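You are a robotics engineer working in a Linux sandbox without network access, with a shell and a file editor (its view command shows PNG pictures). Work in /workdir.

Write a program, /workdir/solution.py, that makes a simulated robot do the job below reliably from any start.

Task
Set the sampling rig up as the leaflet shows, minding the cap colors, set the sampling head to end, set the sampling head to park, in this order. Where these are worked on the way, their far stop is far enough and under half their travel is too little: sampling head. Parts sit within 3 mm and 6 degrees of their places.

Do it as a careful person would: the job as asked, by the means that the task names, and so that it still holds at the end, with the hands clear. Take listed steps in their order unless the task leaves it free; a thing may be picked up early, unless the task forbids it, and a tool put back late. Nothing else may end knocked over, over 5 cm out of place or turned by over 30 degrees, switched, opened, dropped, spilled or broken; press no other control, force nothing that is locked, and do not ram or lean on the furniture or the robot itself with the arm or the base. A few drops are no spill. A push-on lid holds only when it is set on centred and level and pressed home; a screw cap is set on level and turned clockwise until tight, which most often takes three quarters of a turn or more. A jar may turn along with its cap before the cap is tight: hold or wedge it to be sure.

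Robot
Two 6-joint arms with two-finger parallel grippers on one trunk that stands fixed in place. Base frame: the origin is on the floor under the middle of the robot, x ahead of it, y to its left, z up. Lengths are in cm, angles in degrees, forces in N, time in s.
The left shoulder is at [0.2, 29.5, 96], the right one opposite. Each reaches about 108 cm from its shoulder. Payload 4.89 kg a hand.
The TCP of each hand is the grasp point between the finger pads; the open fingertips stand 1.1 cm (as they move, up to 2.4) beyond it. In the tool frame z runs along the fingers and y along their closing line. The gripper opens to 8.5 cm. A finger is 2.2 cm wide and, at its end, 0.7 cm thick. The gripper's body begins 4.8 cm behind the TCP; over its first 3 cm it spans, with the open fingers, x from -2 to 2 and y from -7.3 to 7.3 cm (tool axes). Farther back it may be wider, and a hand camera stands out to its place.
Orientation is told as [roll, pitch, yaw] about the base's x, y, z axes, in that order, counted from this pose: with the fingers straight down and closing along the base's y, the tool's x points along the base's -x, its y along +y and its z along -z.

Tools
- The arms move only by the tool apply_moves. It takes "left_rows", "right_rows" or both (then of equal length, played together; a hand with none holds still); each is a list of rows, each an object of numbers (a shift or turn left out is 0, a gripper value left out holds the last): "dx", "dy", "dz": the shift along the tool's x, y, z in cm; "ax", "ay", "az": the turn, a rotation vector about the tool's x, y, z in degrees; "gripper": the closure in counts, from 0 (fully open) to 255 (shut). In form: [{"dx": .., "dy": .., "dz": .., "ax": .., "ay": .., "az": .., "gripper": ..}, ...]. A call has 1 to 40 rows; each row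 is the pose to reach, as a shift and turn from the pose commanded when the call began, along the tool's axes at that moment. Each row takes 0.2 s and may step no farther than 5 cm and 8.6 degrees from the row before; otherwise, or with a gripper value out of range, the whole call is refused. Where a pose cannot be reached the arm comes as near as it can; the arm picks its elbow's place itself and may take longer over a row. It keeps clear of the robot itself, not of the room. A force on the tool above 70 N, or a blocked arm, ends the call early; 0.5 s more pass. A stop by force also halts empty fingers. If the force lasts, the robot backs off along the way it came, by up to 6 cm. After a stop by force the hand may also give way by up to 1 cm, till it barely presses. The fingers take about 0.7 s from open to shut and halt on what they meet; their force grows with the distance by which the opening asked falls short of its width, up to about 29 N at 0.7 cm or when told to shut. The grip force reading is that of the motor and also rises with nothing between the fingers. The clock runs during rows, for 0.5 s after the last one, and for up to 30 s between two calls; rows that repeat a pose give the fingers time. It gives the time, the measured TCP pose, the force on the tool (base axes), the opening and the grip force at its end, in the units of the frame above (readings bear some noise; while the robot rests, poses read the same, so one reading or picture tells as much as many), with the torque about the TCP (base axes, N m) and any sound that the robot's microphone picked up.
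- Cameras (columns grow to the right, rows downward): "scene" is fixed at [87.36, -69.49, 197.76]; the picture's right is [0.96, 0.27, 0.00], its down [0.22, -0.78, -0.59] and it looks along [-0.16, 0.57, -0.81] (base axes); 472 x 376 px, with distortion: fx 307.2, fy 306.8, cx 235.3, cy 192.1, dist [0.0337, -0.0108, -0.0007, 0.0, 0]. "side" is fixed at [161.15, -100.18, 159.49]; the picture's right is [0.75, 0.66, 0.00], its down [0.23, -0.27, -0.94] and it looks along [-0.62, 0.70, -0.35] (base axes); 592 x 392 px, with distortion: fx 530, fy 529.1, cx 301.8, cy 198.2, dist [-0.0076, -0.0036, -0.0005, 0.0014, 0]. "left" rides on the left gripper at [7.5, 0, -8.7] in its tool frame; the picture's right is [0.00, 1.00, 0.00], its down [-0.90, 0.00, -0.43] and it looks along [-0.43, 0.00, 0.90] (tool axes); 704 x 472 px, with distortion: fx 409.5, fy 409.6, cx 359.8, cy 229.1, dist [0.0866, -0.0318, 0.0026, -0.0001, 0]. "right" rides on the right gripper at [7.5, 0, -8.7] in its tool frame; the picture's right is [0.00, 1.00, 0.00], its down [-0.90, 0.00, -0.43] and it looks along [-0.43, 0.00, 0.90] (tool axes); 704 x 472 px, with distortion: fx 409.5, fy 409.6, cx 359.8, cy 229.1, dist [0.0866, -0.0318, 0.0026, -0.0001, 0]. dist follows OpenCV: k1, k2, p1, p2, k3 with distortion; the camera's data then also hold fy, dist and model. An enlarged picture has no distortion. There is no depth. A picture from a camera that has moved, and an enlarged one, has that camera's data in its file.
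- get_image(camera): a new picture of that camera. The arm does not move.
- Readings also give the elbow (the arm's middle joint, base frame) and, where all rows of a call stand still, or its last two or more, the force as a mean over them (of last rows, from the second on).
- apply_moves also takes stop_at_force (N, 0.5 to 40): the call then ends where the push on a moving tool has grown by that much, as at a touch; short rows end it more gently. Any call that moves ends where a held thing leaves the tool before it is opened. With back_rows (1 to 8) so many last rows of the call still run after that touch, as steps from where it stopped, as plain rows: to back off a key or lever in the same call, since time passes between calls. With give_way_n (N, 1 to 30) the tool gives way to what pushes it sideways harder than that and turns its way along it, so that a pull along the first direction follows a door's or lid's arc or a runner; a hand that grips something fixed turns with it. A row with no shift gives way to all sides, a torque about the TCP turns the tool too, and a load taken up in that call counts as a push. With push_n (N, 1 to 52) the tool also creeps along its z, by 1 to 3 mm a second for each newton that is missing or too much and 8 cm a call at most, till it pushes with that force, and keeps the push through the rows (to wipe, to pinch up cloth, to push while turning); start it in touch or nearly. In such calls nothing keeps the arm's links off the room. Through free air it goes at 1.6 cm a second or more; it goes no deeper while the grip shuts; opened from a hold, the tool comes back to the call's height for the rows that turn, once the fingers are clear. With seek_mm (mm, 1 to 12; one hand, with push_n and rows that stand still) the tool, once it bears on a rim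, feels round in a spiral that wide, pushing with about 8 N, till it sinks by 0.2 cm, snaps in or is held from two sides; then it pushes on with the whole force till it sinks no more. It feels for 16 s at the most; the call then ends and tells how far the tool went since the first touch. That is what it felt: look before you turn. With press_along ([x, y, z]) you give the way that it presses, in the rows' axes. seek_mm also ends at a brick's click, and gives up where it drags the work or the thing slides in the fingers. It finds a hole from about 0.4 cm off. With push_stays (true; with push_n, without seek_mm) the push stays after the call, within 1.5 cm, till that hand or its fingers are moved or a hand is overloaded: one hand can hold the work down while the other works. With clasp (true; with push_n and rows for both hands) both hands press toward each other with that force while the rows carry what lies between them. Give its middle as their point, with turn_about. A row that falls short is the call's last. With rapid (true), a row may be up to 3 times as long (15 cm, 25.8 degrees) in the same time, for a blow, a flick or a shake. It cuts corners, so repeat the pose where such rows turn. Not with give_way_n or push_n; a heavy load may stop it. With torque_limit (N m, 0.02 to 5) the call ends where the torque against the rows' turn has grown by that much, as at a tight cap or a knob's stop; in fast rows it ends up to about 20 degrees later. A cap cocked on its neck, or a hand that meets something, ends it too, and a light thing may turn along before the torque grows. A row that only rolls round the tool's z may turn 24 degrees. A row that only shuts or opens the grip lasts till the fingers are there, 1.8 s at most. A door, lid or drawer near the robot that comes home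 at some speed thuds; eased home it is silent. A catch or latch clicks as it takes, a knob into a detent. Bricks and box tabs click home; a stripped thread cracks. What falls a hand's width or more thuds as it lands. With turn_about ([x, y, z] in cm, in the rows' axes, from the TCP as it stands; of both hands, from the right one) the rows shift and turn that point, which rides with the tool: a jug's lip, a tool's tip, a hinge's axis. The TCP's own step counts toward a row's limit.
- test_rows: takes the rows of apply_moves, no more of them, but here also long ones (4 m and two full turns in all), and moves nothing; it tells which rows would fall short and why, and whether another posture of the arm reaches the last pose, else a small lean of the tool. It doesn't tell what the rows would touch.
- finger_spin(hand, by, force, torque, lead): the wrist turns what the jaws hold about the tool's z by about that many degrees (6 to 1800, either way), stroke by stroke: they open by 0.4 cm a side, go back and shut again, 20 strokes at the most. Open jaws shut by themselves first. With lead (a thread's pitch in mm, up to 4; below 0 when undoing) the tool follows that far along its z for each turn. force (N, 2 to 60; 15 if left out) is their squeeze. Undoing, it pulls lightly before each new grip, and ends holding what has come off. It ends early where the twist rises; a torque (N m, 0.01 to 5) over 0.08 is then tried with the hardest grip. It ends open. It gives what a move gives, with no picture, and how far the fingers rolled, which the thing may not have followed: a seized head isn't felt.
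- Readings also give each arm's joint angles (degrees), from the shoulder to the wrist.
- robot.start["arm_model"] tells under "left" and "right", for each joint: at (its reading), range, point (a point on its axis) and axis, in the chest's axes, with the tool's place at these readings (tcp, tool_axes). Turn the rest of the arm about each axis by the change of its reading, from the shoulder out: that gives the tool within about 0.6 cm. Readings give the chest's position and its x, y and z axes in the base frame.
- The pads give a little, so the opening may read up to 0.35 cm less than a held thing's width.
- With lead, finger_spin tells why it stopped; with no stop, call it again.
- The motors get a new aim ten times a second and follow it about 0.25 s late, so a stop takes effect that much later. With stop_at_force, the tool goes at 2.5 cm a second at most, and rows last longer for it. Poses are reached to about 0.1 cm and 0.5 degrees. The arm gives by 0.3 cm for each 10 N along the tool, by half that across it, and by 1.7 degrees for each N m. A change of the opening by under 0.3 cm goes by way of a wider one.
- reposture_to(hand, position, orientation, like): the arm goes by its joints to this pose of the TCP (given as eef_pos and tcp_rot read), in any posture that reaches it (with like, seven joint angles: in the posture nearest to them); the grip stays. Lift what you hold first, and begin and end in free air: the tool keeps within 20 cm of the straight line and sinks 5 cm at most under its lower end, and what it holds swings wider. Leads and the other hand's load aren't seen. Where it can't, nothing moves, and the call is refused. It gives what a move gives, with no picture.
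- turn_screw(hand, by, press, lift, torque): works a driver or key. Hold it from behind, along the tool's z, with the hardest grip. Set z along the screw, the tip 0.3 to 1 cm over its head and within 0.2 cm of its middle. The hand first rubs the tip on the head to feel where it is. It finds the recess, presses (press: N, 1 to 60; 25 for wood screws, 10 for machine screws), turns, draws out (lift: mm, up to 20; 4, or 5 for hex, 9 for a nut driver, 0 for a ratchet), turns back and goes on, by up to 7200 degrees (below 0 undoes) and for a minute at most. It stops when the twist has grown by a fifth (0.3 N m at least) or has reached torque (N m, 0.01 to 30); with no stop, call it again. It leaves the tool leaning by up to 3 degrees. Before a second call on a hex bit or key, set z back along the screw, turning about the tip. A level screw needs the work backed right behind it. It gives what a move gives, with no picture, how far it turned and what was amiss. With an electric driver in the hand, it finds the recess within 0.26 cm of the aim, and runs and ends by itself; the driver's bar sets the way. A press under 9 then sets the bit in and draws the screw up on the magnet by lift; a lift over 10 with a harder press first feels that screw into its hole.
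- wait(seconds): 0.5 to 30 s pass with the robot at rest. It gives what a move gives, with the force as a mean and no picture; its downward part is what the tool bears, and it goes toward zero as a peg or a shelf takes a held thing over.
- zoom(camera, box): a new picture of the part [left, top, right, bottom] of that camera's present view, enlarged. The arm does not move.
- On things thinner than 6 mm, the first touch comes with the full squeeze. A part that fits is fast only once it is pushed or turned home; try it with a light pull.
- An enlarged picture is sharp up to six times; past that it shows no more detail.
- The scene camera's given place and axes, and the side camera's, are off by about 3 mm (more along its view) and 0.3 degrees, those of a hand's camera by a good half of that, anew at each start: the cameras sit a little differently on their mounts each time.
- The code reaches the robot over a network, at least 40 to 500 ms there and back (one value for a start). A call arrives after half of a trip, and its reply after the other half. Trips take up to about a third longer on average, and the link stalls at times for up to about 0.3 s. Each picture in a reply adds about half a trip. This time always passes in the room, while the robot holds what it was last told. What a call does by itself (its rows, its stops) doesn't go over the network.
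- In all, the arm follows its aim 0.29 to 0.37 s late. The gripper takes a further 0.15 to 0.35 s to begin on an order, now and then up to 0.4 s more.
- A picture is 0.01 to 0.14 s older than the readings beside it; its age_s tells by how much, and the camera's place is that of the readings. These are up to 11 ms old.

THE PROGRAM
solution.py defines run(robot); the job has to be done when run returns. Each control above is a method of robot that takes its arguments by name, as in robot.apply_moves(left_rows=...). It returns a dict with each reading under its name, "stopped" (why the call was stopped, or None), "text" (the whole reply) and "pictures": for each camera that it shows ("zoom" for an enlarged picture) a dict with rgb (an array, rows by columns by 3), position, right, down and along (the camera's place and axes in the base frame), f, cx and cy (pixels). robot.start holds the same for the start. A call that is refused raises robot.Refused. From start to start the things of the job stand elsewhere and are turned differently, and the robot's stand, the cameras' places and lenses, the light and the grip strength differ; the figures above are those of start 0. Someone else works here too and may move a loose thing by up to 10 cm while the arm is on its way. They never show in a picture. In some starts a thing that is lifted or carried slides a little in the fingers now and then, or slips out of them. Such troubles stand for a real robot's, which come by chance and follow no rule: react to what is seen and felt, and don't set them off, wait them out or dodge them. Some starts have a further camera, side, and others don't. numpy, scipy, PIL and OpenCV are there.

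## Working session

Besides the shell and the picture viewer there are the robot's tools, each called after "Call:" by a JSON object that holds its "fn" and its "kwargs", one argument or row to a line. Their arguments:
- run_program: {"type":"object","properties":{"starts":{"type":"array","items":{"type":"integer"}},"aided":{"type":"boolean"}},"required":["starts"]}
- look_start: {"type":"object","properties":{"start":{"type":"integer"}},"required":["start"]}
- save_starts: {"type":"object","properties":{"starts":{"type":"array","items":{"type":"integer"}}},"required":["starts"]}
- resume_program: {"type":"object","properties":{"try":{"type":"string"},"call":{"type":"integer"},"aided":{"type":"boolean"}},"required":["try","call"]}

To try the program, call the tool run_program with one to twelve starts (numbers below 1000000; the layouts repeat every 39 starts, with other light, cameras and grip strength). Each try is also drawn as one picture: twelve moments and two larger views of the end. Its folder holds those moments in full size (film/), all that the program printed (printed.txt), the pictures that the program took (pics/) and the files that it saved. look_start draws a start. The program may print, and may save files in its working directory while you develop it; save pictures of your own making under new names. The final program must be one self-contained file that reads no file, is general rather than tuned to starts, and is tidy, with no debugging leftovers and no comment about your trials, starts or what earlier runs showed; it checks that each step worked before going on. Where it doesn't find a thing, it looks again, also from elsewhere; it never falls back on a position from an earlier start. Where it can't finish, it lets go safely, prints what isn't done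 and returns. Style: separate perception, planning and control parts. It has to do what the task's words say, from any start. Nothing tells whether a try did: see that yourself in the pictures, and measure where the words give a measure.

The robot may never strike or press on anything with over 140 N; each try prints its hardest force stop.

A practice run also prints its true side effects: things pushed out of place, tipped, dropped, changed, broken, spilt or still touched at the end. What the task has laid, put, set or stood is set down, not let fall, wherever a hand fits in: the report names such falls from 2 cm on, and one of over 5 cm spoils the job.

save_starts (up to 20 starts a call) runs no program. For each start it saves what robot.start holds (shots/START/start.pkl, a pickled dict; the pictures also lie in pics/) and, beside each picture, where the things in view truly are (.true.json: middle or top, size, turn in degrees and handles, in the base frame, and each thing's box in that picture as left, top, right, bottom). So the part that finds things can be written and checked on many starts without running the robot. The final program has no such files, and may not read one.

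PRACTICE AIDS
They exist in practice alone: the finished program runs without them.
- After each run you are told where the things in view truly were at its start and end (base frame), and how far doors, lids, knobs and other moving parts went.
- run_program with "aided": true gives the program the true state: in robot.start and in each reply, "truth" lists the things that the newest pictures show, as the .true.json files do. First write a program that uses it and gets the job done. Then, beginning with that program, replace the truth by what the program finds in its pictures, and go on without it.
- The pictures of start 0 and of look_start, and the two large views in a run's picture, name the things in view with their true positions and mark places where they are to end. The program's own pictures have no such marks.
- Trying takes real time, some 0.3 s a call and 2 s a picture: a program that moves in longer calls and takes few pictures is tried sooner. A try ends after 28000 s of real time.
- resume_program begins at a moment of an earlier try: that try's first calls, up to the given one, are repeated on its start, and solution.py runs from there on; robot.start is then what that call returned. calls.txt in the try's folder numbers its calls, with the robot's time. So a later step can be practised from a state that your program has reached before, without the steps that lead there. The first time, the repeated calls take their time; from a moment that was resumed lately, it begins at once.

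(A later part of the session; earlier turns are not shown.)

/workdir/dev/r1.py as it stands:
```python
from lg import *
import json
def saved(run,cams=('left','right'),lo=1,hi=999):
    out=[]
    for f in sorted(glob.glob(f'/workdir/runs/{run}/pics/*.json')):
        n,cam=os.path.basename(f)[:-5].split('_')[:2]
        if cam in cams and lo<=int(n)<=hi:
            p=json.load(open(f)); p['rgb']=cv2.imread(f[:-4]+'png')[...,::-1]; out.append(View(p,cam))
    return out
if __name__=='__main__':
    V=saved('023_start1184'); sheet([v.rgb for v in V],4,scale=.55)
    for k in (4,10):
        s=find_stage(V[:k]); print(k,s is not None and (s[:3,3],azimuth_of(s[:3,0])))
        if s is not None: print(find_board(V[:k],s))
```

```bash
cd /workdir; cat src/h_arm.py src/i_scout.py
```

```text
from g_moves import *  # build: drop

# =====================================================================================
# Control: the arms
# =====================================================================================

TIGHT = 1.0
ASTRAY = 0.6


class Trouble(Exception):
    """A step that did not work out."""


class NoWay(Trouble):
    """A motion that could not be planned, or that the arm cannot follow. Nothing has been touched."""


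class Arm:
    """Moves one hand along given poses. aim: the pose last commanded, as far as the readings tell it."""

    def __init__(self, robot, side):
        self.robot, self.side = robot, side
        self.kinematics = Kinematics(robot.start, side)
        self.mount_error = np.zeros(6)
        self.lens = View(robot.start["pictures"][side], side)
        self.note(robot.start)
        self.aim, self.readings = self.T, 1

    def note(self, reply):
        side = self.side
        tilt = Rotation.from_euler("xyz", reply[f"{side}_tcp_rot"], degrees=True).as_matrix()
        self.T = pose(reply[f"{side}_eef_pos"], tilt @ TOOL_DOWN)
        self.gap = reply[f"{side}_finger_gap"]
        self.force = np.array(reply.get(f"{side}_mean force", reply[f"{side}_wrist_force"]), float)
        self.stopped = reply["stopped"]

    def command(self, poses, gap=None, **options):
        """One call of apply_moves through the poses. Returns how far (cm) from the last one the hand ended."""
        local = inverse(self.aim) @ np.asarray(poses)
        rows = [dict(zip(("dx", "dy", "dz", "ax", "ay", "az"), map(float, [*T[:3, 3], *turn_of(T[:3, :3])])))
                for T in local]
        if gap is not None:
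            rows[0]["gripper"] = int(np.clip(round(255 * (1 - gap / FULL_GAP)), 0, 255))
        try:
            self.note(self.robot.apply_moves(**{f"{self.side}_rows": rows}, **options))
        except self.robot.Refused as refusal:
            raise Trouble(f"a move was refused ({refusal})") from refusal
        error = inverse(poses[-1]) @ self.T
        step = np.concatenate([error[:3, 3], turn_of(error[:3, :3])])
        miss = max(np.linalg.norm(step[:3]), 0.3 * np.linalg.norm(step[3:]))
        if self.stopped or "push_n" in options:
            self.aim, self.readings = self.T, 0
        elif self.readings and miss < ASTRAY and np.linalg.norm(self.force) > 5:
            self.aim = poses[-1]
        else:
            self.readings = self.readings + 1 if miss < ASTRAY else 1
            trust = max(1 / self.readings, 0.6 if np.linalg.norm(step[:3]) > 0.2 else 0.1)
            self.aim = nudged(poses[-1], trust * step)
        return miss

    def follow(self, path, pace=1.0, gap=None, corrections=2):
        """Runs along a path at a pace (one, or one for each of its steps), easing in and out, and lets the arm settle."""
        path = np.concatenate([self.aim[None], path[1:]])
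        turns = Rotation.from_matrix(path[:, :3, :3])
        effort = np.maximum(np.linalg.norm(np.diff(path[:, :3, 3], axis=0), axis=1) / 4.0,
                            np.degrees((turns[1:] * turns[:-1].inv()).magnitude()) / 7.5)
        run = np.concatenate([[0], np.cumsum(effort / pace + 1e-9)])
        ramp = np.array([0.25, 0.6])
        strides = np.concatenate([ramp, np.ones(max(int(np.ceil(run[-1] - 2 * ramp.sum())), 0)), ramp[::-1]])
        at = np.minimum(np.cumsum(strides) / strides.sum() * run[-1], run[-1])
        poses = pose(np.column_stack([np.interp(at, run, path[:, k, 3]) for k in range(3)]),
                     Slerp(run, turns)(at).as_matrix())
        poses = np.concatenate([poses, poses[-1:]])
        while len(poses):
            swung = np.linalg.norm(turn_of(self.aim[:3, :3].T @ poses[:, :3, :3]), axis=1) > 160
            count = min(40, int(np.argmax(swung)) if swung.any() else len(poses))
            miss = self.command(poses[:count], gap)
            if self.stopped:
                raise Trouble(f"the {self.side} arm was held up on its way ({self.stopped})")
            if miss > (2.0 if corrections else ASTRAY):
                raise NoWay(f"the {self.side} arm fell short")
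            if miss > ASTRAY:
                return self.follow(np.concatenate([self.aim[None], poses[count - 1:]]), np.min(pace), None, corrections - 1)
            poses, gap = poses[count:], None

    def move(self, T, pace):
        self.follow(line(self.aim, T), pace)

    def draw_back(self, path):
        """Goes a few steps back along a path on which the hand has been held up."""
        away = inverse(self.T) @ path
        nearest = np.argmin(np.linalg.norm(away[:, :3, 3], axis=1) + 0.3 * np.linalg.norm(turn_of(away[:, :3, :3]), axis=1))
        self.follow(np.concatenate([self.aim[None], path[max(nearest - 1, 0)::-1][:3]]), 0.2)

    def feel(self, goals, force, speed):
        """Goes straight from pose to pose (speed in cm/s) till something is touched. Tells whether something was."""
        legs = [line(a, b, 0.2 * speed, speed)[1:] for a, b in zip([self.aim, *goals], goals)]
        poses = np.concatenate(legs + [goals[-1:]])
        for first in range(0, len(poses), 40):
            if self.command(poses[first:first + 40], stop_at_force=force) > ASTRAY or self.stopped:
                return True
        return False

    def press_down(self, rows, **options):
        """Presses straight down with a set force for so many rows."""
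        self.command([self.aim] * rows, press_along=[float(v) for v in -self.aim[2, :3]], **options)

    def set_gap(self, gap, rise=0.0):
        self.command([shifted(self.aim, rise * UP)] * 2, gap)

    def picture(self, target=None, width=None):
        """A picture from this hand; with a target, enlarged so that it spans that width (cm) there."""
        if target is None:
            picture = self.robot.get_image(camera=self.side)["pictures"][self.side]
        else:
            self.lens.T = self.T @ CAMERA_MOUNT
            half = self.lens.size / 2 * np.clip(width * self.lens.scale_at(target) / self.lens.size[0], 1 / 6, 0.95)
            middle = np.clip(self.lens.project(target), half, self.lens.size - half)
            edges = [int(round(v)) for v in (*(middle - half), *(middle + half))]
            picture = self.robot.zoom(camera=self.side, box=edges)["pictures"]["zoom"]
        view = View(picture, self.side, self.gap)
        view.T = nudged(view.reported, self.mount_error)
        return view


class Workcell:
    """Both arms, of which one works while the other waits aside. load: the part in hand and its pose in tool axes."""

    def __init__(self, robot):
        self.arms = {side: Arm(robot, side) for side in OTHER}
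        self.usable = list(self.arms)
        self.world = self.arm = self.load = None

    @property
    def planner(self):
        return Planner({side: self.arms[side].kinematics for side in self.usable}, self.world)

    def carried(self):
        """The part in hand, with its pose brought up to date; None if the hand is empty."""
        if self.load is None:
            return None
        part, held = self.load
        part.T = self.arm.T @ held
        return part

    def space(self, arm, gap=None):
        if self.world is None:
            return Space(arm.kinematics, ROBOT_SOLIDS)
        if self.load is None or arm is not self.arm:
            return Space(arm.kinematics, self.world.solids(), (arm.gap, gap) if gap else (arm.gap,))
        part, held = self.load
        return Space(arm.kinematics, self.world.solids(part), (arm.gap,), carry_balls(held, load_balls(part.kind)))

    def go(self, T, gap=None):
        """Takes the working hand to a pose, setting its opening on the way."""
        space = self.space(self.arm, gap)
        path = space.route(self.arm.aim, T, BENCH_HEIGHT + PLATE_HEIGHT)
        if path is None:
            raise NoWay(f"the {self.arm.side} arm found no free way")
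        self.travel(path, space.hand_room(path, 6.0), gap)

    def travel(self, path, room, gap):
        """Runs along a path, the slower the less room there is; where it is tight, by touch."""
        room = np.minimum(room[1:], room[:-1])
        pace = np.clip(ndimage.minimum_filter1d(room, 5) / 5, 0.3, 1.0 if self.load is None else 0.75)
        for tight, steps in itertools.groupby(range(len(room)), lambda k: room[k] < TIGHT):
            steps = np.array(list(steps))
            try:
                if not tight:
                    self.arm.follow(path[steps[0]:steps[-1] + 2], pace[steps], gap)
                    gap = None
                elif self.arm.feel(path[steps + 1], 10.0, 2.5):
                    raise Trouble(f"the {self.arm.side} arm touched something on its way")
            except Trouble:
                self.arm.draw_back(path[:steps[-1] + 2])
                raise
        if gap is not None:
            self.arm.set_gap(gap)

    def park(self):
        if self.arm is not None:
            outward = 55 if self.arm.side == "left" else -55
            self.go(pose(self.arm.kinematics.base * [1, 1, 0] + 38 * heading(outward) + 134 * UP, turn(outward * UP) @ TOOL_DOWN))
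            self.arm = None

    def use(self, side):
        if self.arm is not self.arms[side]:
            self.park()
            self.arm = self.arms[side]
        return self.arm

    def make_ready(self):
        """Draws each hand out from under its shoulder and parks it."""
        for side in self.arms:
            arm = self.use(side)
            out = (arm.T[:3, 3] - arm.kinematics.base) * [1, 1, 0]
            if np.linalg.norm(out) < 33:
                arm.move(shifted(arm.aim, 33 * unit(out) - out), 1.0)
        self.park()

    def go_to_any(self, options):
        """Goes to the first of these (side, tool pose) that there is a way to. Tells whether there was one."""
        for side, T in options:
            self.use(side)
            try:
                self.go(T)
                return True
            except NoWay:
                continue
        return False
from h_arm import *  # build: drop

# =====================================================================================
# Control: taking the pictures that keep the world up to date
# =====================================================================================

SEARCH_ORDER = ["block", "syringe", "rinse vial", "rinse vial", "orange cup", "cream cup"] + [f"{c} vial" for c in CAP_COLOURS]
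SEARCH_AREA = box("area", (-15, 24), (-24, 60), (0, 14))
SURVEYS = ([(1, -13, 36, 5), (1, -13, 36, 32), (1, 2, 36, 28), (1, 2, 36, 5), (-7, 24, 36, 5), (-7, 24, 36, 30)],
           [(x, y, 27, tilt) for x, y in ((-6, -15), (8, -15), (8, 4), (-6, 4), (-6, 22), (-6, 40)) for tilt in (12, 38)],
           [(x, y, 32, tilt) for x, y in ((4, 50), (4, 34), (4, 18), (16, 4), (16, -14), (0, -6)) for tilt in (20, 45)])


class Scout:
    """Finds the rig and the parts, and looks again wherever something has changed."""

    def __init__(self, cell):
        self.cell = cell
        self.lost_at, self.likely = [], []

    @property
    def world(self):
        return self.cell.world

    def face(self, points, distance, tilt, earlier=(), sides=None, without=(), axis=UP):
        """Brings a hand's camera to face the points. Tells whether that could be done."""
        cell, occluders, options = self.cell, self.world.occluders(*without), []
        for side in sides or cell.usable:
            arm = cell.arms[side]
            found = viewpoints(cell.space(arm), arm.aim, points, occluders, distance, tilt, axis, earlier)
            options += [(cost + 1.5 * (arm is not cell.arm), side, T) for cost, T in found]
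        return cell.go_to_any(option[1:] for option in sorted(options, key=lambda option: option[0]))

    def find_rig(self):
        """Finds the stage and the board from above, from further places if need be."""
        views = []
        for looks in ({"left": (5, 45), "right": (5, -30)}, {"right": (-12, 20, -50), "left": (-15, 25, 60)}):
            for side, azimuths in looks.items():
                eye = np.array([38.0 + len(views) // 4 * 6, 18.0 if side == "left" else -22.0, 142.0])
                for azimuth in azimuths:
                    target = 72 * heading(azimuth) + BENCH_HEIGHT * UP
                    sight = target - eye
                    T = tool_poses_facing(target, [np.linalg.norm(sight)], [angle_between(sight, -UP)], [azimuth_of(sight)])[0]
                    if self.cell.go_to_any([(side, T)]):
                        views.append(self.cell.arm.picture())
            stage = find_stage(views)
            board = None if stage is None else find_board(views, stage)
            if board is not None:
                self.cell.world = World(stage, board)
                return views
        raise Trouble("the stage and the parts board were not found")

    def calibrate(self, overview):
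        """Fits the stage and the mounts of both hand cameras to close views of the stage."""
        cell, world, views = self.cell, self.world, []
        world.parts = [Part(UNSURVEYED, world.board)]
        for side in sorted(cell.arms, key=lambda side: cell.arms[side] is not cell.arm):
            own = []
            for y, distance, tilt in ((-6, 38, 10), (-8, 25, 8), (-3, 27, 45), (-9, 27, 45), (2, 24, 25)):
                if self.face(apply(world.stage, lattice([-6, 2], [y - 6, y + 6], [0.5])[:, :3]), distance, tilt, own, [side], world.parts):
                    own.append(cell.arm.picture())
            views += own
            if len(own) < 3:
                cell.usable.remove(side)
        fit = fit_stage(views + overview, world.stage, (0.6, 0.3, 0.15, 0.1), {side: np.zeros(6) for side in cell.arms})
        if fit.features < 15 or not cell.usable:
            raise Trouble("the stage could not be made out closely")
        for side, error in fit.mounts.items():
            cell.arms[side].mount_error = error
        world.stage = fit.T
        world.board = fit_board(views + overview, shifted(world.board, (fit.T[2, 3] - PLATE_HEIGHT - world.board[2, 3]) * UP), (0.4, 0.2))

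    def read_leaflet(self, panel):
        """The colours in a panel of the leaflet, from the PARK side on."""
        cell, leaflet = self.cell, self.world.leaflet
        target, options = apply(leaflet, panel.middle), []
        tools = tool_poses_facing(target, [30, 36, 44, 52], [60, 50, 40], azimuth_of(leaflet[:3, 0]) + np.arange(-45, 46, 15))
        for side in cell.usable:
            space = cell.space(cell.arms[side])
            for T in tools[(space.arm_room(tools) > 0.5) & (space.hand_room(tools, 4.0) > 3)]:
                sight = (T @ CAMERA_MOUNT)[:3, 3] - target
                options.append((np.linalg.norm(sight) + 0.5 * angle_between(sight, leaflet[:3, 2]), side, T))
        options = [option[1:] for option in sorted(options, key=lambda option: option[0])]
        for first in range(0, min(len(options), 24), 6):
            if cell.go_to_any(options[first:first + 6]):
                colours = read_panel(cell.arm.picture(target, 22), leaflet, panel)
                if colours:
                    return colours
        raise Trouble("the leaflet could not be read")

    def find_head(self):
        """Measures where the head is on its rail."""
        world, views = self.world, []
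        for distance, tilt in ((24, 15), (24, 40), (40, 10), (40, 35), (50, 20)):
            if self.face(apply(world.head, KNOB.corners()[40::8] + 0.1 * UP), distance, tilt, views):
                views.append(self.cell.arm.picture())
            travel = fit_head(views, world.stage) if len(views) > 1 else None
            if travel is not None:
                self.note_travel(0.0 if travel < 0.08 else min(travel, HEAD_TRAVEL))
                return
        raise Trouble("the head's knob was not found")

    def note_travel(self, travel):
        shift = (self.world.travel - travel) * self.world.stage[:3, 1]
        for part in self.world.riders() if travel != self.world.travel else ():
            part.T, part.views = shifted(part.T, shift), []
        self.world.travel = travel

    def picture(self, focus):
        """A labelled picture from where the working hand is. Parts that it shows to be gone are given up as lost."""
        view, carried = label(self.cell.arm.picture(), focus), self.cell.carried()
        for part in list(self.world.parts):
            if part.kind is UNSURVEYED or part is carried:
                continue
            match, area, share = compare(part.kind, part.T, view, self.world.occluders(part))
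            if area < 0.7 * part.kind.width**2 or view.scale_at(part.middle) < 9:
                continue
            if match > 0.4:
                part.views = sorted([view, *part.views], key=lambda v: -v.scale_at(part.middle))[:5]
            elif match < 0.1 and share > 0.8 and shows_well(view, part.middle) and not part.faint:
                self.lose(part)
        return view

    def lose(self, part):
        if part in self.world.parts:
            self.world.parts.remove(part)
            self.lost_at.append(part.middle)
            self.likely.append(part)

    def missing(self):
        names = list(SEARCH_ORDER)
        for part in self.world.parts:
            if part.kind is not UNSURVEYED:
                names.remove(part.kind.name)
        return names

    def search(self, views, region):
        """Looks through some views for the missing parts."""
        world = self.world
        ballot, before = Ballot(views, region, world.surroundings()), len(world.parts)
        for name in self.missing():
            known = [part for part in world.parts if part.kind is not UNSURVEYED]
            likely = [part.T for part in self.likely if part.kind.name == name][-2:]
            likely += [world.sleeve().T, world.seat("hole").T] * (name == "syringe")
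            occluders = world.occluders(*set(world.parts) - set(known))
            part = find_part(KINDS[name], ballot, occluders, world.board[2, 3], known, likely)
            if part:
                world.parts.append(part)
        found, world.parts = world.parts[before:], [part for part in world.parts if part.kind is not UNSURVEYED]
        for part in found:
            self.refit(part, part.views)
            part.faint = any(lost.kind is part.kind and np.linalg.norm(lost.middle - part.middle) < 0.5 for lost in self.likely)

    def search_around(self, place):
        views, bench = [], self.world.board[2, 3]
        for tilt in (5, 32, 32):
            if self.face(place + circle(4, 0.5, count=6), 32, tilt, views):
                views.append(self.picture(place))
        self.search(views, box("area", (-20, 20), (-20, 20), (0, max(place[2] + 8 - bench, 14))).carried(pose([*place[:2], bench])))

    def survey(self, looks, earlier):
        """Takes pictures of places on the bench, never twice quite alike, and searches them."""
        world, views = self.world, []
        for x, y, distance, tilt in looks + CHANCE.uniform(-1, 1, np.shape(looks)) * [1.5, 1.5, 1, 4]:
            place = apply(world.board, [x, y, 2.0])
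            unseen = [part for part in world.parts if part.kind is UNSURVEYED]
            if self.face(place + circle(7, 0, count=8), distance, tilt, (earlier + views)[-6:], without=unseen):
                views.append(self.picture(place))
        self.search(views, SEARCH_AREA.carried(world.board))
        return views

    def find_missing(self):
        """Looks where parts were lost, and then all over the bench, till it has every part."""
        for _ in range(len(SEARCH_ORDER)):
            if self.lost_at and self.missing():
                self.search_around(self.lost_at.pop())
        views = []
        for looks in SURVEYS:
            if self.missing():
                views = self.survey(looks, views)
        self.lost_at = []

    def refit(self, part, views, level=None):
        """Fits a part to views anew, level if it seems to stand or lie on what is under it. Returns its worst match."""
        kind, occluders = part.kind, self.world.occluders(part)
        if level is None:
            level = self.world.sleeve().T[2, 3] if kind.name == "syringe" else self.world.level_under(part.middle)
        part.T = fit_anew(kind, part.T, views, occluders, level)
        return min(agreement(kind, part.T, [view], occluders)[0] or 1.0 for view in views)

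    def look_into(self, cup):
        """Pictures of both ends of a cup that lies on its side."""
        views = []
        for T in (cup.T, end_for_end(cup.kind, cup.T)):
            if self.face(apply(T, circle(0.75, cup.kind.height, count=4)), 22, 35, without=[cup], axis=T[:3, 2]):
                views.append(self.picture(cup.middle))
        return views

    def study(self, part):
        """Measures a part and its neighbours from close by, from further sides if need be. Tells whether it was there."""
        kind, before, views = part.kind, part.T, []
        body = kind.sections[0].carried(before)
        points = np.vstack([body.corners()[::4 if body.round else 1], [part.middle] * 4])
        for tilts in ((12, 42), (26,), (8,)):
            part.T = before
            for tilt in tilts:
                if self.face(points, 26 if kind.name == "block" else 21, tilt, views, without=[part]):
                    views.append(self.picture(part.middle))
                if part not in self.world.parts:
                    return False
            for other in self.world.parts:
                if other is not part and not other.seat and other.views and np.linalg.norm(other.middle - part.middle) < 12:
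                    self.refit(other, other.views)
            if len(views) > 1:
                part.views = sorted(views, key=lambda view: -compare(kind, before, view, self.world.occluders(part))[0])[:2]
            if part.views and self.refit(part, part.views) > 0.55:
                if kind.is_cup and abs(part.T[2, 2]) < 0.7:
                    ends = self.look_into(part)
                    part.T = right_way_round(kind, part.T, part.T, ends + views, self.world.occluders(part))
                return part in self.world.parts
        self.lose(part)
        return False

    def confirm(self, part):
        """One more look from where the hand is. Tells whether all is still as it was measured."""
        before, count = part.T, len(self.world.parts)
        view = self.picture(part.middle)
        if len(self.world.parts) < count:
            return False
        if self.refit(part, [view] + [v for v in part.views if v is not view][:2]) < 0.55:
            self.lose(part)
            return False
        shift, twist = part.middle - apply(before, part.kind.middle), turn_of(part.T[:3, :3] @ before[:3, :3].T)
        return np.linalg.norm(shift) < 0.3 and np.linalg.norm(twist) < 9

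    def look_in_hand(self):
        """Measures how the part in hand is held."""
        (part, held), tool = self.cell.load, self.cell.arm.T
        expected = tool @ held
        view = self.picture(apply(expected, part.kind.middle))
        self.cell.load = part, inverse(tool) @ fit_held(part.kind, expected, tool, view)

    def inspect(self, parts):
        """Looks at seated parts from two sides or more; any that does not sit properly counts as loose again."""
        views, unclear = [], parts

        def clear_views(part):
            looks = ((view, *compare(part.kind, part.T, view, self.world.occluders(part))) for view in views)
            return [view for view, match, area, _ in looks if match > 0.5 and area > 0.4 * part.kind.width**2]

        for tilt in (15, 42, 30, 50):
            points = np.array([apply(part.T, share * part.kind.height * UP) for part in unclear for share in (0.8, 1)])
            if self.face(points, 22 + 0.5 * np.ptp(points, axis=0).max(), tilt, views, without=parts):
                views.append(self.picture(points.mean(axis=0)))
            unclear = [part for part in parts if part in self.world.parts and len(clear_views(part)) < 2]
            if not unclear:
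                break
        if len(views) < 2 and unclear:
            raise Trouble("the seated parts could not be looked over")
        for part in parts:
            if part in self.world.parts:
                name, part.seat, part.views = part.seat, None, views if part in unclear else clear_views(part)
                if not self.count_in(part, self.world.seat(name)) and self.refit(part, views) < 0.45:
                    self.lose(part)

    def count_in(self, part, seat):
        """Gives a part a seat if it is measured there, or if its views match it there about as well as anywhere."""
        if np.linalg.norm(part.middle - apply(seat.T, part.kind.middle)) > 2.5:
            return False
        occluders = self.world.occluders(part)
        self.refit(part, part.views, seat.T[2, 3])
        at_seat, as_fitted = (agreement(part.kind, T, part.views, occluders)[0] for T in (seat.T, part.T))
        if at_seat > 0.5 and (sits_in(part, seat) or at_seat > as_fitted - 0.07):
            part.seat, part.T = seat.name, seat.T
        return part.seat is not None
```

```bash
cd /workdir; cat src/j_handler.py src/k_job.py; cat dev/train.py; cat dev/lg.py
```

```text
from i_scout import *  # build: drop

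# =====================================================================================
# Control: picking, seating and sliding
# =====================================================================================

NEEDLE_SEARCHES = ([(0, pivot) for pivot in (0, 3, -3, 6, -6, 9, -9)],  # shift along the closing line, turn about it
                   [(aside, pivot) for pivot in (0, 4, -4) for aside in (0, 0.45, -0.45)])


class Handler:
    """Carries out planned moves, checking each stage by sight and touch."""

    def __init__(self, cell, scout):
        self.cell, self.scout = cell, scout

    @property
    def world(self):
        return self.cell.world

    def holds(self, width):
        return width - 0.7 < self.cell.arm.gap < width + 0.35

    def let_go(self, opening, rise=0.0):
        """Opens the fingers and draws them back."""
        cell, arm = self.cell, self.cell.arm
        arm.set_gap(max(opening, arm.gap + 0.6), rise)
        cell.load = None
        arm.move(backed_off(arm.aim), 0.4)

    def close_in(self, T, width, opening):
        """Comes to a tool pose by touch and shuts the fingers on something of this width."""
        arm = self.cell.arm
        arm.move(backed_off(T, 4.5), 0.3)
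        if arm.feel([T], 6.0, 2.0) and np.linalg.norm(arm.T[:3, 3] - T[:3, 3]) > 0.2:
            problem = "the hand met something on its way in"
        else:
            arm.set_gap(0.0)
            if self.holds(width):
                return
            problem = f"the fingers shut to {arm.gap:.1f} cm instead of {width:.1f} cm"
        self.world.misses.append(T)
        self.let_go(opening)
        raise Trouble(problem)

    def pick_up(self, move):
        cell, part = self.cell, move.part
        arm, grasp = cell.use(move.side), inverse(part.T) @ move.pick
        cell.go(backed_off(move.pick), move.opening)
        if not self.scout.confirm(part):
            self.world.misses += [move.pick] * (part not in self.world.parts)
            raise Trouble("things are not as they were measured")
        self.close_in(part.T @ grasp, part.kind.width, move.opening)
        held = inverse(arm.T) @ part.T
        cell.load = part, centred(part.kind, held)
        part.seat, part.views = None, []
        arm.move(shifted(arm.aim, lift_for(part) * UP), 0.25)

    def hover(self, seat, near):
        """Brings the part in hand over its seat. Returns the tool pose that seats it, near a given one; None if there is none."""
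        cell = self.cell
        place = cell.planner.placing(cell.arm.side, *cell.load, seat, near)
        if place is not None:
            cell.go(shifted(place, (seat.depth + OVER_RIM) * UP))
        return place

    def line_up_by_sight(self, seat, place):
        """Yields tool poses that seat the part, each after a look at how it is held."""
        cell, attempts = self.cell, 0
        for _ in range(6):
            (part, held), place = cell.load, self.hover(seat, place)
            if place is None or attempts == 2:
                return
            self.scout.look_in_hand()
            ends = np.outer([0, part.kind.height], UP)
            if np.linalg.norm(apply(cell.load[1], ends) - apply(held, ends), axis=1).max() < 0.3:
                attempts += 1
                yield seating(seat.T, place, cell.load[1], part.kind)

    def line_up_by_touch(self, seat, near):
        """Yields a tool pose for each way in which the syringe may have pivoted: its hub hides the needle from the camera."""
        cell = self.cell
        for guesses in NEEDLE_SEARCHES:
            part, held = cell.load
            hub = pose(apply(held, part.kind.sections[0].T[:3, 3]))
            for aside, pivot in guesses:
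                cell.load = part, nudged(hub, [0, aside, 0, 0, pivot, 0]) @ inverse(hub) @ held
                place = self.hover(seat, near)
                if place is not None:
                    yield place
            cell.load = part, held
            self.scout.look_in_hand()

    def lower(self, seat, place):
        """Lowers the part in hand till it bears, and works it in if it catches. Tells whether it is then in."""
        arm = self.cell.arm

        def left():
            return arm.T[2, 3] - place[2, 3]

        arm.move(shifted(place, (seat.depth + OVER_RIM - 0.2) * UP), 0.3)
        if not arm.feel([shifted(place, -1.0 * UP)], 3.0, 0.6 if seat.depth < 4 else 1.0):
            return False
        if not seat.depth:
            return left() < OVER_RIM - 0.25
        for way in (dict(push_n=7.0, give_way_n=1.5), dict(push_n=8.0, seek_mm=4.0)):
            if left() < 0.27 or left() > min(seat.depth + 0.7, 7.5):
                break
            arm.press_down(2 if "seek_mm" in way else 5 + int(left() / 0.32), **way)
        return left() < np.clip(0.45 * seat.depth, 0.35, 1.5)

    def release(self, seat):
        """Lets go of the part in hand at a seat."""
        part = self.cell.carried()
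        part.T, part.seat = frame_along(seat.T[:3, 3], seat.T[:3, 2], part.T[:3, 0]), seat.name
        self.let_go(part.kind.width + PLAY + 0.1, 0.12)
        self.scout.picture(part.middle)

    def put_down(self, seat, place):
        cell, arm = self.cell, self.cell.arm
        line_up = self.line_up_by_touch if seat.depth == HUB_HEIGHT else self.line_up_by_sight
        for place in line_up(seat, place):
            if self.lower(seat, place):
                return self.release(seat)
            arm.move(shifted(arm.aim, (place[2, 3] + seat.depth + OVER_RIM - arm.aim[2, 3]) * UP), 0.25)
        self.world.misses.append(place)
        raise Trouble(f"the {cell.carried().kind.name} does not go in")

    def has_slipped_out(self):
        """Tells whether the part has left the hand; if so, it is to be looked for below."""
        cell, part = self.cell, self.cell.carried()
        cell.arm.set_gap(0.0)
        if self.holds(part.kind.width):
            return False
        cell.load = None
        part.T = shifted(part.T, (self.world.level_under(part.middle) + 1 - part.middle[2]) * UP)
        self.scout.lose(part)
        cell.arm.set_gap(part.kind.width + 1.5)
        return True

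    def set_down_as_held(self):
        """Lowers the part in hand onto the nearest free place as it is, till it touches, and lets go."""
        cell, part = self.cell, self.cell.carried()
        for seat in cell.planner.resting_places(part, part.T[:3, :3], part.middle, 8):
            place = seat.T @ inverse(cell.load[1])
            if cell.go_to_any([(cell.arm.side, shifted(place, 2 * UP))]):
                if cell.arm.feel([shifted(place, -2 * UP)], 3.0, 0.8):
                    return self.release(seat)
        raise Trouble(f"there is no free place for the {part.kind.name}")

    def empty_hand(self):
        """After trouble: sets down whatever is still in the hand, properly if that can be done."""
        cell = self.cell
        for attempt in range(5):
            try:
                if cell.load is None or self.has_slipped_out():
                    return
                part, held = cell.carried(), cell.load[1]
                stops = cell.planner.passing_places(part, part.middle)[attempt:] if attempt < 3 else []
                places = ((stop, cell.planner.placing(cell.arm.side, part, held, stop, cell.arm.T)) for stop in stops)
                stop, place = next(((stop, place) for stop, place in places if place is not None), (None, None))
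                return self.put_down(stop, place) if stop else self.set_down_as_held()
            except Trouble as trouble:
                print(f"Setting down again: {trouble}.")
        raise Trouble("the part in hand could not be set down")

    def carry_out(self, move):
        self.pick_up(move)
        self.put_down(move.seat, move.place)
        if move.seat.T[2, 3] + move.seat.depth > self.world.head[2, 3] - 1:
            self.scout.find_head()

    def draw_head(self, goal):
        """Takes the head by its knob as far toward an end of the rail as one grip can, feeling for the stop."""
        cell, world = self.cell, self.world
        way = np.sign(goal - HEAD_TRAVEL / 2)
        plan = cell.planner.slide(goal + 0.6 * way)
        if plan is None:
            raise Trouble("the knob cannot be reached")
        side, grip, opening, reach = plan
        arm, start, along = cell.use(side), world.travel, -world.stage[:3, 1]
        cell.go(backed_off(grip), opening)
        self.close_in(grip, KNOB_KIND.width, opening)
        grip = arm.aim
        try:
            if way * (reach - start) > 2.5:
                arm.feel([shifted(grip, (reach - start - 2 * way) * along)], 12.0, 2.5)
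            arm.feel([shifted(grip, (reach - start) * along)], 5.0, 0.6)
        finally:
            self.scout.note_travel(float(np.clip(start + dot(arm.T[:3, 3] - grip[:3, 3], along), 0, HEAD_TRAVEL)))
            self.let_go(opening)

    def slide_to(self, goal):
        """Slides the head to its stop at one end of the rail, and sees that it is there."""
        for _ in range(6):
            try:
                self.draw_head(goal)
            except Trouble as trouble:
                print(f"Sliding again: {trouble}.")
            self.scout.find_head()
            if abs(self.world.travel - goal) < 0.3:
                return
        raise Trouble("the head does not reach its stop")
from j_handler import *  # build: drop

# =====================================================================================
# The job
# =====================================================================================

TASKS = ["set the sampling rig up", "set the head to END", "set the head to PARK"]
MOST_TRIES_FOR_A_SEAT = 18


class Job:
    """Sets the rig up step by step as the leaflet shows, and then runs the head to END and back to PARK."""

    def __init__(self, robot):
        self.cell = Workcell(robot)
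        self.scout = Scout(self.cell)
        self.handler = Handler(self.cell, self.scout)
        self.steps, self.tries = [], Counter()
        self.undone = list(TASKS)

    @property
    def world(self):
        return self.cell.world

    def prepare(self):
        """Finds everything and turns the leaflet into steps, each of which names the kind of part for some seats."""
        self.cell.make_ready()
        self.scout.calibrate(self.scout.find_rig())
        self.scout.find_head()
        vials, cups = self.scout.read_leaflet(VIAL_PANEL), self.scout.read_leaflet(CUP_PANEL)
        self.steps = [{"block": "block"},
                      {f"well {k}": f"{colour} vial" for k, colour in enumerate(vials, 1)},
                      {f"{ring} ring": f"{colour} cup" for ring, colour in zip(CUP_SEATS, cups)},
                      {"pocket 1": "rinse vial", "pocket 2": "rinse vial"},
                      {"hole": "syringe"}]
        self.scout.find_missing()

    def empty_seats(self, step):
        """The seats of a step that are not filled, once any part found at its seat has been counted in."""
        for name, kind in step.items():
            for part in self.world.parts:
                if part.kind.name == kind and not part.seat and part.views and not self.world.seated(name):
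                    self.scout.count_in(part, self.world.seat(name))
        return {name: kind for name, kind in step.items() if not self.world.seated(name)}

    def advance(self, seats):
        """One move toward filling one of these seats: lying parts first, while there is most room at their seats."""
        options = [(self.tries[name] // 3, round(part.T[2, 2], 1), name, part) for name, kind in seats.items()
                   for part in self.world.parts if part.kind.name == kind and not part.seat]
        if self.scout.lost_at or not options:
            self.tries.update(dict.fromkeys(seats, 0.5 if options else 4))
            return self.scout.find_missing()
        *_, name, part = min(options, key=lambda option: option[:3])
        self.tries[name] += 1
        if not self.scout.study(part) or self.scout.lost_at or self.scout.count_in(part, self.world.seat(name)):
            return None
        move = self.cell.planner.next_move(part, self.world.seat(name))
        if move is None:
            raise Trouble(f"no way to take the {part.kind.name}")
        if move.part is part or self.scout.study(move.part):
            self.handler.carry_out(move)
        return None

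    def check(self, step):
        """Looks the parts of a step over. Tells whether all of them sit properly."""
        self.scout.inspect([self.world.seated(name) for name in step])
        return not self.empty_seats(step)

    def set_up(self):
        """Works at the first step that is not done, and looks each one over when it is, till all are."""
        checked = set()
        while len(checked) < len(self.steps):
            number, step = next((k, step) for k, step in enumerate(self.steps) if self.empty_seats(step) or k not in checked)
            checked.discard(number)
            seats = self.empty_seats(step)
            if any(self.tries[name] > MOST_TRIES_FOR_A_SEAT for name in seats):
                raise Trouble(f"could not fill: {', '.join(seats)}")
            try:
                if seats:
                    self.advance(seats)
                elif self.check(step):
                    checked.add(number)
            except Trouble as trouble:
                print(f"Trying again: {trouble}.")
                self.tries.update(dict.fromkeys(step, 0.25))
                self.handler.empty_hand()

    def still_set_up(self):
        return all(not self.empty_seats(step) and self.check(step) for step in self.steps)

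    def run(self):
        self.prepare()
        for _ in range(3):
            self.undone = list(TASKS)
            self.set_up()
            for goal in (HEAD_TRAVEL, 0.0):
                self.undone.pop(0)
                self.handler.slide_to(goal)
            if self.still_set_up():
                self.undone = []
                return
        self.undone = TASKS[:1]
        raise Trouble("the rig does not stay set up")

    def stand_down(self):
        """Leaves the hands empty and clear of the rig."""
        for action in (self.handler.empty_hand, self.cell.park):
            try:
                action()
            except Trouble as trouble:
                print(f"While standing down: {trouble}.")


def run(robot):
    job = Job(robot)
    try:
        job.run()
        print("Done: the rig is set up, and its head has been at END and is back at PARK.")
    except (Trouble, robot.Refused, np.linalg.LinAlgError) as trouble:
        print(f"Stopped: {trouble}. Not done: {'; '.join(job.undone)}.")
    job.stand_down()
import os
os.environ['OPENBLAS_NUM_THREADS']='1'
import sys,glob,time,pickle,ctypes,numpy as np,cv2,multiprocessing as mp
cv2.setNumThreads(0)
lib=ctypes.CDLL(glob.glob(os.path.dirname(np.__file__)+'/../numpy.libs/libscipy_openblas*')[0]); G=lib.scipy_cblas_sgemm64_
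i64,f32,vp=ctypes.c_int64,ctypes.c_float,ctypes.c_void_p
G.argtypes=[ctypes.c_int]*3+[i64]*3+[f32,vp,i64,vp,i64,f32,vp,i64]; G.restype=None
F=np.float32; NC=19
def gemm(ta,M,N,K,a,lda,b,ldb,beta,c,ldc): G(101,112 if ta else 111,111,M,N,K,1.,a,lda,b,ldb,beta,c,ldc)
# activations: (B,H+2,W+2,C) with zero border
def zb(y): y[:,0]=0;y[:,-1]=0;y[:,:,0]=0;y[:,:,-1]=0; return y
CH=384
def conv(x,w,y):  # y += conv(x)
    B,H,W,C=x.shape; D=w.shape[-1]; n0=W+1; n1=B*H*W-W-1; X,Y,Wp=x.ctypes.data,y.ctypes.data,w.ctypes.data
    for s in range(n0,n1,3*CH):
        e=min(s+3*CH,n1)
        for p in range(3):
            M=(e-s-p+2)//3
            if M<=0: continue
            for dy in range(3): gemm(0,M,D,3*C,X+4*C*(s+p+(dy-1)*W-1),3*C,Wp+4*dy*3*C*D,D,1.,Y+4*D*(s+p),3*D)
    return zb(y)
def convw(x,g):
    B,H,W,C=x.shape; D=g.shape[-1]; n0=W+1; n1=B*H*W-W-1; dw=np.zeros((3,3,C,D),F); X,Y,Wp=x.ctypes.data,g.ctypes.data,dw.ctypes.data
    for s in range(n0,n1,3*CH):
        e=min(s+3*CH,n1)
        for p in range(3):
            M=(e-s-p+2)//3
            if M<=0: continue
            for dy in range(3): gemm(1,3*C,D,M,X+4*C*(s+p+(dy-1)*W-1),3*C,Y+4*D*(s+p),3*D,1.,Wp+4*dy*3*C*D,D)
    return dw
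def pad(x):
    B,H,W,C=x.shape; y=np.empty((B,H+2,W+2,C),F); y[:,1:-1,1:-1]=x; return zb(y)
def s2d(x):
    B,H,W,C=x.shape; return x.reshape(B,H//2,2,W//2,2*C).transpose(0,1,3,2,4).reshape(B,H//2,W//2,4*C)
def d2s(x):
    B,H,W,C=x.shape; return x.reshape(B,H,W,2,C//2).transpose(0,1,3,2,4).reshape(B,2*H,2*W,C//4)
def mm(x,w): return (x.reshape(-1,x.shape[-1])@w).reshape(x.shape[:-1]+(w.shape[-1],))
def tm(x,g): return x.reshape(-1,x.shape[-1]).T@g.reshape(-1,g.shape[-1])
def csum(g): g=g.reshape(-1,g.shape[-1]); return np.ones(len(g),F)@g
# layers: down = fold 2x2 + 1x1; conv = 3x3; up = 1x1 + unfold + skip
LAYERS=[('down',3,16),('conv',16,16),('down',16,32),('conv',32,32),('down',32,32),('conv',32,32),('down',32,32),('conv',32,32),('conv',32,32),
        ('up',32,32),('conv',32,32),('up',32,32),('conv',32,32),('up',32,16),('conv',16,32),('out',32,NC)]
def init(rng):
    P=[]
    for k,a,b in LAYERS:
        if k=='down': w=rng.normal(0,(2/(4*a))**.5,(4*a,b))
        elif k=='conv': w=rng.normal(0,((.5 if a==b else 2)/(9*a))**.5,(3,3,a,b))
        elif k=='up': w=np.tile(rng.normal(0,(.5/a)**.5,(a,b)),(1,4))
        else: w=rng.normal(0,.02,(a,b))
        bb=np.zeros(w.shape[-1])
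        if k=='out': bb[0]=3
        P+=[w.astype(F),bb.astype(F)]
    return P
def forward(P,x):
    x=pad(x); T=[]; skips=[]
    for i,(k,a,b) in enumerate(LAYERS):
        w,bb=P[2*i],P[2*i+1]
        if k=='down':
            skips.append(x); u=s2d(x[:,1:-1,1:-1]); y=mm(u,w); y+=bb; y=pad(np.maximum(y,0,out=y)); T.append((u,y))
        elif k=='conv':
            y=x+bb if a==b else np.broadcast_to(bb,x.shape[:3]+(b,)).copy(); conv(x,w,y); np.maximum(y,0,out=y); T.append((x,y))
        elif k=='up':
            u=np.ascontiguousarray(x[:,1:-1,1:-1]); y=mm(u,w); y+=bb; y=pad(d2s(y)); y+=skips.pop(); T.append((u,y))
        else:
            u=x; y=(w.T@u.reshape(-1,a).T+bb[:,None]); T.append((u,y))
        x=y
    return x,T
def backward(P,T,g):
    D=[None]*len(P); sk=[]
    for i in range(len(LAYERS)-1,-1,-1):
        k,a,b=LAYERS[i]; w=P[2*i]; u,y=T[i]
        if k=='out': D[2*i]=(g@u.reshape(-1,a)).T; D[2*i+1]=g.sum(1); g=(g.T@w.T).reshape(u.shape)
        elif k=='conv':
            g*=y>0; D[2*i]=convw(u,g); D[2*i+1]=csum(g)
            g=conv(g,np.ascontiguousarray(w[::-1,::-1].transpose(0,1,3,2)),g.copy() if a==b else np.zeros(u.shape,F))
        elif k=='up':
            sk.append(g); h=s2d(g[:,1:-1,1:-1]); D[2*i]=tm(u,h); D[2*i+1]=csum(h); g=pad(mm(h,w.T))
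        else:
            g*=y>0; h=np.ascontiguousarray(g[:,1:-1,1:-1]); D[2*i]=tm(u,h); D[2*i+1]=csum(h)
            if i: g=pad(d2s(mm(h,w.T))); g+=sk.pop()
    return D
def norm(rgb,ref): return (np.sqrt(rgb/ref)-.7)*4
def ref_of(rgb): return float(np.percentile(rgb[::4,::4],85))+10
def load_set(files):
    mem=np.lib.format.open_memmap('/workdir/data/mem.npy','w+','u1',(len(files),474,704,4)); meta=[]; rng=np.random.default_rng(0)
    for i,f in enumerate(files):
        im=cv2.imread(f,cv2.IMREAD_UNCHANGED); h,w=min(im.shape[0],474),min(im.shape[1],704); mem[i,:h,:w]=im[:h,:w]; mem[i,h:,:,3]=255; mem[i,:,w:,3]=255
        lab=mem[i,:,:,3]; pts={}
        for c in np.unique(lab):
            if 0<c<255:
                p=np.argwhere(lab==c)
                if len(p)>25: pts[int(c)]=p[rng.integers(len(p),size=24)][:,::-1].astype('i2')
        meta.append((float(f[:-4].split('_')[-1]),ref_of(im[...,:3]),pts))
    mem.flush(); return mem,meta
S=128
WEIGHT=np.array([0,1,1,1,1,1.8,3,1.5,2,1.5,.8,.5,2.2,1.3,1.8,1,1.1,.2,.2])
def crop(mem,meta,by,rng,hard):
    u=rng.random()
    if u<.12: i=rng.integers(len(meta)); c=rng.random(2)*[704,472]
    elif u>.88:
        i=by['held'][rng.integers(len(by['held']))]; c=np.array([358,rng.uniform(200,400)])+rng.normal(0,22,2)
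    elif u<.27 and hard: i,c=hard[rng.integers(len(hard))]; c=c+rng.normal(0,10,2)
    else:
        k=rng.choice(NC,p=by['p']); i=by[k][rng.integers(len(by[k]))]; c=meta[i][2][k][rng.integers(24)]+rng.normal(0,14,2)
    sc,ref,_=meta[i]; s=np.exp(rng.normal(0,.22)); s=np.clip(s,9/sc,29/sc); s=min(s,1.5)
    a=rng.random()*2*np.pi; A=np.array([[np.cos(a),-np.sin(a)],[np.sin(a),np.cos(a)]])@np.diag([1 if rng.random()<.5 else -1,np.exp(rng.normal(0,.05))])/s
    r=int(S*.75/s)+3; c=np.clip(c,[30,30],[674,442]); x0,y0=max(int(c[0])-r,0),max(int(c[1])-r,0); src=np.array(mem[i,y0:int(c[1])+r,x0:int(c[0])+r])
    M=np.c_[A,c-[x0,y0]-A@[S/2,S/2]]; rgb=np.ascontiguousarray(src[...,:3])
    if s<.8: rgb=cv2.GaussianBlur(rgb,(0,0),.4/s)
    x=cv2.warpAffine(rgb,M,(S,S),flags=cv2.INTER_LINEAR|cv2.WARP_INVERSE_MAP,borderMode=cv2.BORDER_REPLICATE).astype(F)
    y=cv2.warpAffine(np.ascontiguousarray(src[...,3]),M,(S,S),flags=cv2.INTER_NEAREST|cv2.WARP_INVERSE_MAP,borderValue=255)
    u=rng.random()
    if u<.25: x=cv2.GaussianBlur(x,(0,0),rng.uniform(.4,1.1))
    elif u<.55: x+=(x-cv2.GaussianBlur(x,(0,0),.8))*F(rng.uniform(0,1.5))
    sat=np.exp(rng.normal(0,.13)); g=np.exp(rng.normal(0,.055,3)+rng.normal(0,.035)*np.array([1,0,-1]))*np.exp(rng.normal(0,.17))
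    x=cv2.transform(x,(np.diag(g)@(sat*np.eye(3)+(1-sat)/3)/ref).astype(F))
    if rng.random()<.6: n=np.empty_like(x); cv2.randn(n,(0,0,0),(rng.uniform(0,.02),)*3); x+=n
    x=cv2.pow(np.clip(x,1e-3,255/ref*rng.uniform(1,1.2),out=x),.5*np.exp(rng.normal(0,.1)))
    return (x-F(.7))*F(4),y,(i,M,x0,y0)
def grad(P,mem,meta,by,rng,B,hard):
    X,Y,I=zip(*[crop(mem,meta,by,rng,hard) for _ in range(B)]); X=np.array(X); Y=np.array(Y)
    z,T=forward(P,X); h=S//2
    z-=z.max(0); np.exp(z,out=z); z/=z.sum(0)
    Yp=np.full((B,h+2,h+2,4),255,'u1'); Yp[:,1:-1,1:-1]=s2d(Y[...,None]); Yp=Yp.reshape(-1,4)
    ok=np.flatnonzero(Yp.view('u4')[:,0]&0x80808080==0); L=Yp[ok].astype(np.intp); N=z.shape[1]
    fg=L.any(1); w=np.zeros(N,F); w[ok]=1/(B*h*h)
    zf=z.reshape(-1); idx=L*N+ok[:,None]; p=zf[idx]; nll=-np.log(p+1e-6).mean(1); loss=nll.sum()/(B*h*h)
    bad=np.zeros(N,F); bad[ok]=(nll>1.5)&~fg; bad=bad.reshape(B,h+2,h+2)
    for b in range(B):
        m=cv2.erode(bad[b],np.ones((3,3),'u1'))
        if m.sum()>3:
            q=np.argwhere(m>0); q=q[rng.integers(len(q))][::-1]*2-2; i,M,x0,y0=I[b]; hard.append((i,M@[*q,1]+[x0,y0])); del hard[:-400]
    for j in range(4): zf[idx[:,j]]-=.25
    z*=w
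    return backward(P,T,z),loss
def ortho(g):
    x=g/(np.linalg.norm(g)+1e-9); t=x.shape[0]>x.shape[1]
    if t: x=x.T
    for _ in range(5): a=x@x.T; x=3.4445*x+(-4.775*a+2.0315*a@a)@x
    return x.T if t else x
def worker(rank,P,mem,meta,by,buf,bar,steps,lr0,out):
    rng=np.random.default_rng(rank+int(time.time())); sizes=np.cumsum([0]+[p.size for p in P]); sh=np.frombuffer(buf,F).reshape(2,2,-1)
    m=[np.zeros_like(p) for p in P]; v=[np.zeros_like(p) for p in P]; t0=time.time(); acc=[]; hard=[]
    for t in range(1,steps+1):
        tot=0
        for _ in range(3):
            D,loss=grad(P,mem,meta,by,rng,2,hard); tot=tot+np.concatenate([d.ravel() for d in D]); acc.append(loss)
        sh[t%2,rank]=tot/3; bar.wait(); g=(sh[t%2,0]+sh[t%2,1])/2; n=np.linalg.norm(g); g*=min(1,1.5/n)
        lr=lr0*min(t/100,1,(1-t/steps)/.7+.01)
        for i,p in enumerate(P):
            d=g[sizes[i]:sizes[i+1]].reshape(p.shape); m[i]=.93*m[i]+.07*d
            if i%2==0 and 0<i<len(P)-2:
                u=(.93*m[i]+.07*d).reshape(-1,p.shape[-1]); p*=1-lr*.03; p-=F(lr*.2*max(u.shape)**.5)*ortho(u).reshape(p.shape)
            else: v[i]=.99*v[i]+.01*d*d; p-=F(lr)*m[i]/(1-.93**t)/(np.sqrt(v[i]/(1-.99**t))+1e-8)
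        if rank==0 and (t%500==0 or t==50 or t==steps):
            print(t,round(time.time()-t0),round(float(np.mean(acc)),4),flush=True); acc=[]; pickle.dump(P,open(out,'wb'))
if __name__=='__main__':
    steps,lr,out=int(sys.argv[1]),float(sys.argv[2]),sys.argv[3]
    P=pickle.load(open(sys.argv[4],'rb')) if len(sys.argv)>4 else init(np.random.default_rng(0)); print(sum(p.size for p in P),'weights')
    files=sorted(glob.glob('/workdir/data/set/*.png')); held=[f for f in files if '_h' in f]; rest=[f for f in files if '_h' not in f]
    share=np.array([.3 if '/012_' in f or '/016_' in f else 4. if os.path.basename(f)[:3]>'016' and os.path.basename(f)[:3].isdigit() else 1. for f in rest]); keep=np.argsort(np.random.default_rng().random(len(rest))**(1/share))[::-1][:2300-len(held)]
    files=held+[rest[k] for k in keep]; mem,meta=load_set(files)
    by={k:[i for i,m in enumerate(meta) if k in m[2]] for k in range(NC)}; p=WEIGHT*[len(by[k])>0 for k in range(NC)]; by['p']=p/p.sum(); by['held']=list(range(len(held)))
    buf=mp.RawArray('f',4*sum(p.size for p in P)); bar=mp.Barrier(2)
    ps=[mp.Process(target=worker,args=(r,P,mem,meta,by,buf,bar,steps,lr,out)) for r in range(2)]
    [p.start() for p in ps]; [p.join() for p in ps]
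import sys,os,glob,pickle; sys.path[:0]=['/workdir/src','/workdir/dev']
os.environ['OPENBLAS_NUM_THREADS']='1'
from g_moves import *
np.set_printoptions(precision=2,suppress=True,linewidth=200)
def rd(run):
    d=glob.glob(f'/workdir/runs/{run}*')[0] if not os.path.isdir(str(run)) else run
    return {e['n']:e for e in pickle.load(open(d+'/log.pkl','rb'))}
def view_of(e):
    p=dict(e['pic']); p['rgb']=cv2.imdecode(p['png'],1); v=View(p,e['side'],e['gap']); v.T=nudged(v.reported,e['mount']); return v
def world_at(e):
    s,b,t,P=e['world']; return World(s,b,t,[Part(KINDS[k],T,seat) for k,T,seat in P if k in KINDS])
PAL=np.array([(0,0,0),(255,0,0),(255,255,0),(0,255,0),(0,80,255),(255,255,255),(0,255,255),(90,0,140),(170,120,255),(255,230,170),(255,120,0),(255,0,255),(150,150,150),(0,120,120),(120,255,120),(255,150,150),(120,120,0),(255,255,120),(120,60,0)],np.uint8)
def draw(v,solids,img=None,col=(0,255,0)):
    img=v.rgb.copy() if img is None else img
    for s in solids:
        c=s.corners()
        if ((c-v.eye)@v.T[:3,2]).min()<1: continue
        h=cv2.convexHull(np.round(v.project(c)*8).astype(np.int32)); cv2.polylines(img,[h],True,col,1,cv2.LINE_AA,3)
    return img
def lab(v,focus):
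    label(v,focus); return cv2.resize(PAL[v.labels.argmax(0)],tuple(v.size),interpolation=cv2.INTER_NEAREST)
def sheet(imgs,cols,name='v/a.png',scale=1.):
    h,w=imgs[0].shape[:2]; imgs=[cv2.resize(i,(int(w*scale),int(h*scale)),interpolation=cv2.INTER_AREA) for i in imgs]
    imgs+=[0*imgs[0]]*(-len(imgs)%cols)
    cv2.imwrite('/workdir/'+name,np.vstack([np.hstack(imgs[k:k+cols]) for k in range(0,len(imgs),cols)])[...,::-1])
def tag(img,t):
    img=np.ascontiguousarray(img); cv2.putText(img,str(t),(5,24),0,0.8,(255,255,0),2); return img
if __name__=='__main__':
    L=rd(sys.argv[1]); mode=sys.argv[2]; ns=[]
    for a in sys.argv[3:]:
        ns+=list(range(int(a.split('-')[0]),int(a.split('-')[-1])+1))
    ns=[n for n in ns if n in L]
    if mode=='m':
        for n in ns:
            e=L[n]; s=e['side']
            if 'reply' in e:
                r=e['reply']; print(n,e['tag'],s[0],e['rows'],e['opts'],r['t'],r[s+'_eef_pos'],r[s+'_tcp_rot'],'F',r[s+'_wrist_force'],r[s+'_wrist_torque'],'g',r[s+'_finger_gap'],r[s+'_grasp_force'],(r['stopped'] or '')[:60],{k:v for k,v in r.items() if 'mean' in k} or '')
            else: print(n,'pic',e['tag'])
    elif mode=='t':
        for n in ns: print(n,L[n].get('reply',{}).get('text'))
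    else:
        out=[]
        for n in ns:
            e=L[n]
            if 'pic' not in e: continue
            v=view_of(e); w=world_at(e)
            if e['load']:
                p=Part(KINDS[e['load'][0]],e['tool']@e['load'][1]); w.parts=[p]
            out.append(tag(draw(v,w.loose()) if 'o' in mode else v.rgb.copy(),n))
            if 'l' in mode:
                d=v.T[:3,2]; focus=v.eye+d*(v.eye[2]-93)/max(-d[2],.3) if not e['load'] else p.middle
                out.append(lab(v,focus))
        sheet(out,2 if len(out)<=4 else 4 if 'l' in mode else 3,scale=1 if len(out)<=4 else .55 if 'l' in mode else .66)
```

```bash
cd /workdir; ls shots | tr '\n' ' '; echo; ls runs | wc -l; ls runs/023_start1184 runs/023_start1184/pics; du -sh runs data shots; df -h . | tail -1; python3 dev/r1.py
```

```text
0 1 10 11 12 13 14 15 16 17 18 19 2 20 21 22 23 24 25 26 27 28 29 3 30 31 32 33 34 35 36 37 38 4 5 6 7 8 9 
135
runs/023_start1184:
calls.txt
film
film.png
pics
printed.txt
solution.py

runs/023_start1184/pics:
000_left.json
000_left.png
000_right.json
000_right.png
000_scene.json
000_scene.png
000_side.json
000_side.png
006_left.json
006_left.png
008_left.json
008_left.png
012_right.json
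012_right.png
015_right.json
015_right.png
017_right.json
017_right.png
020_right.json
020_right.png
023_right.json
023_right.png
027_left.json
027_left.png
029_left.json
029_left.png
032_left.json
032_left.png
12G	runs
7.2G	data
175M	shots
/dev/vda        252G   25G   57G  31% /
4 False
10 False
```

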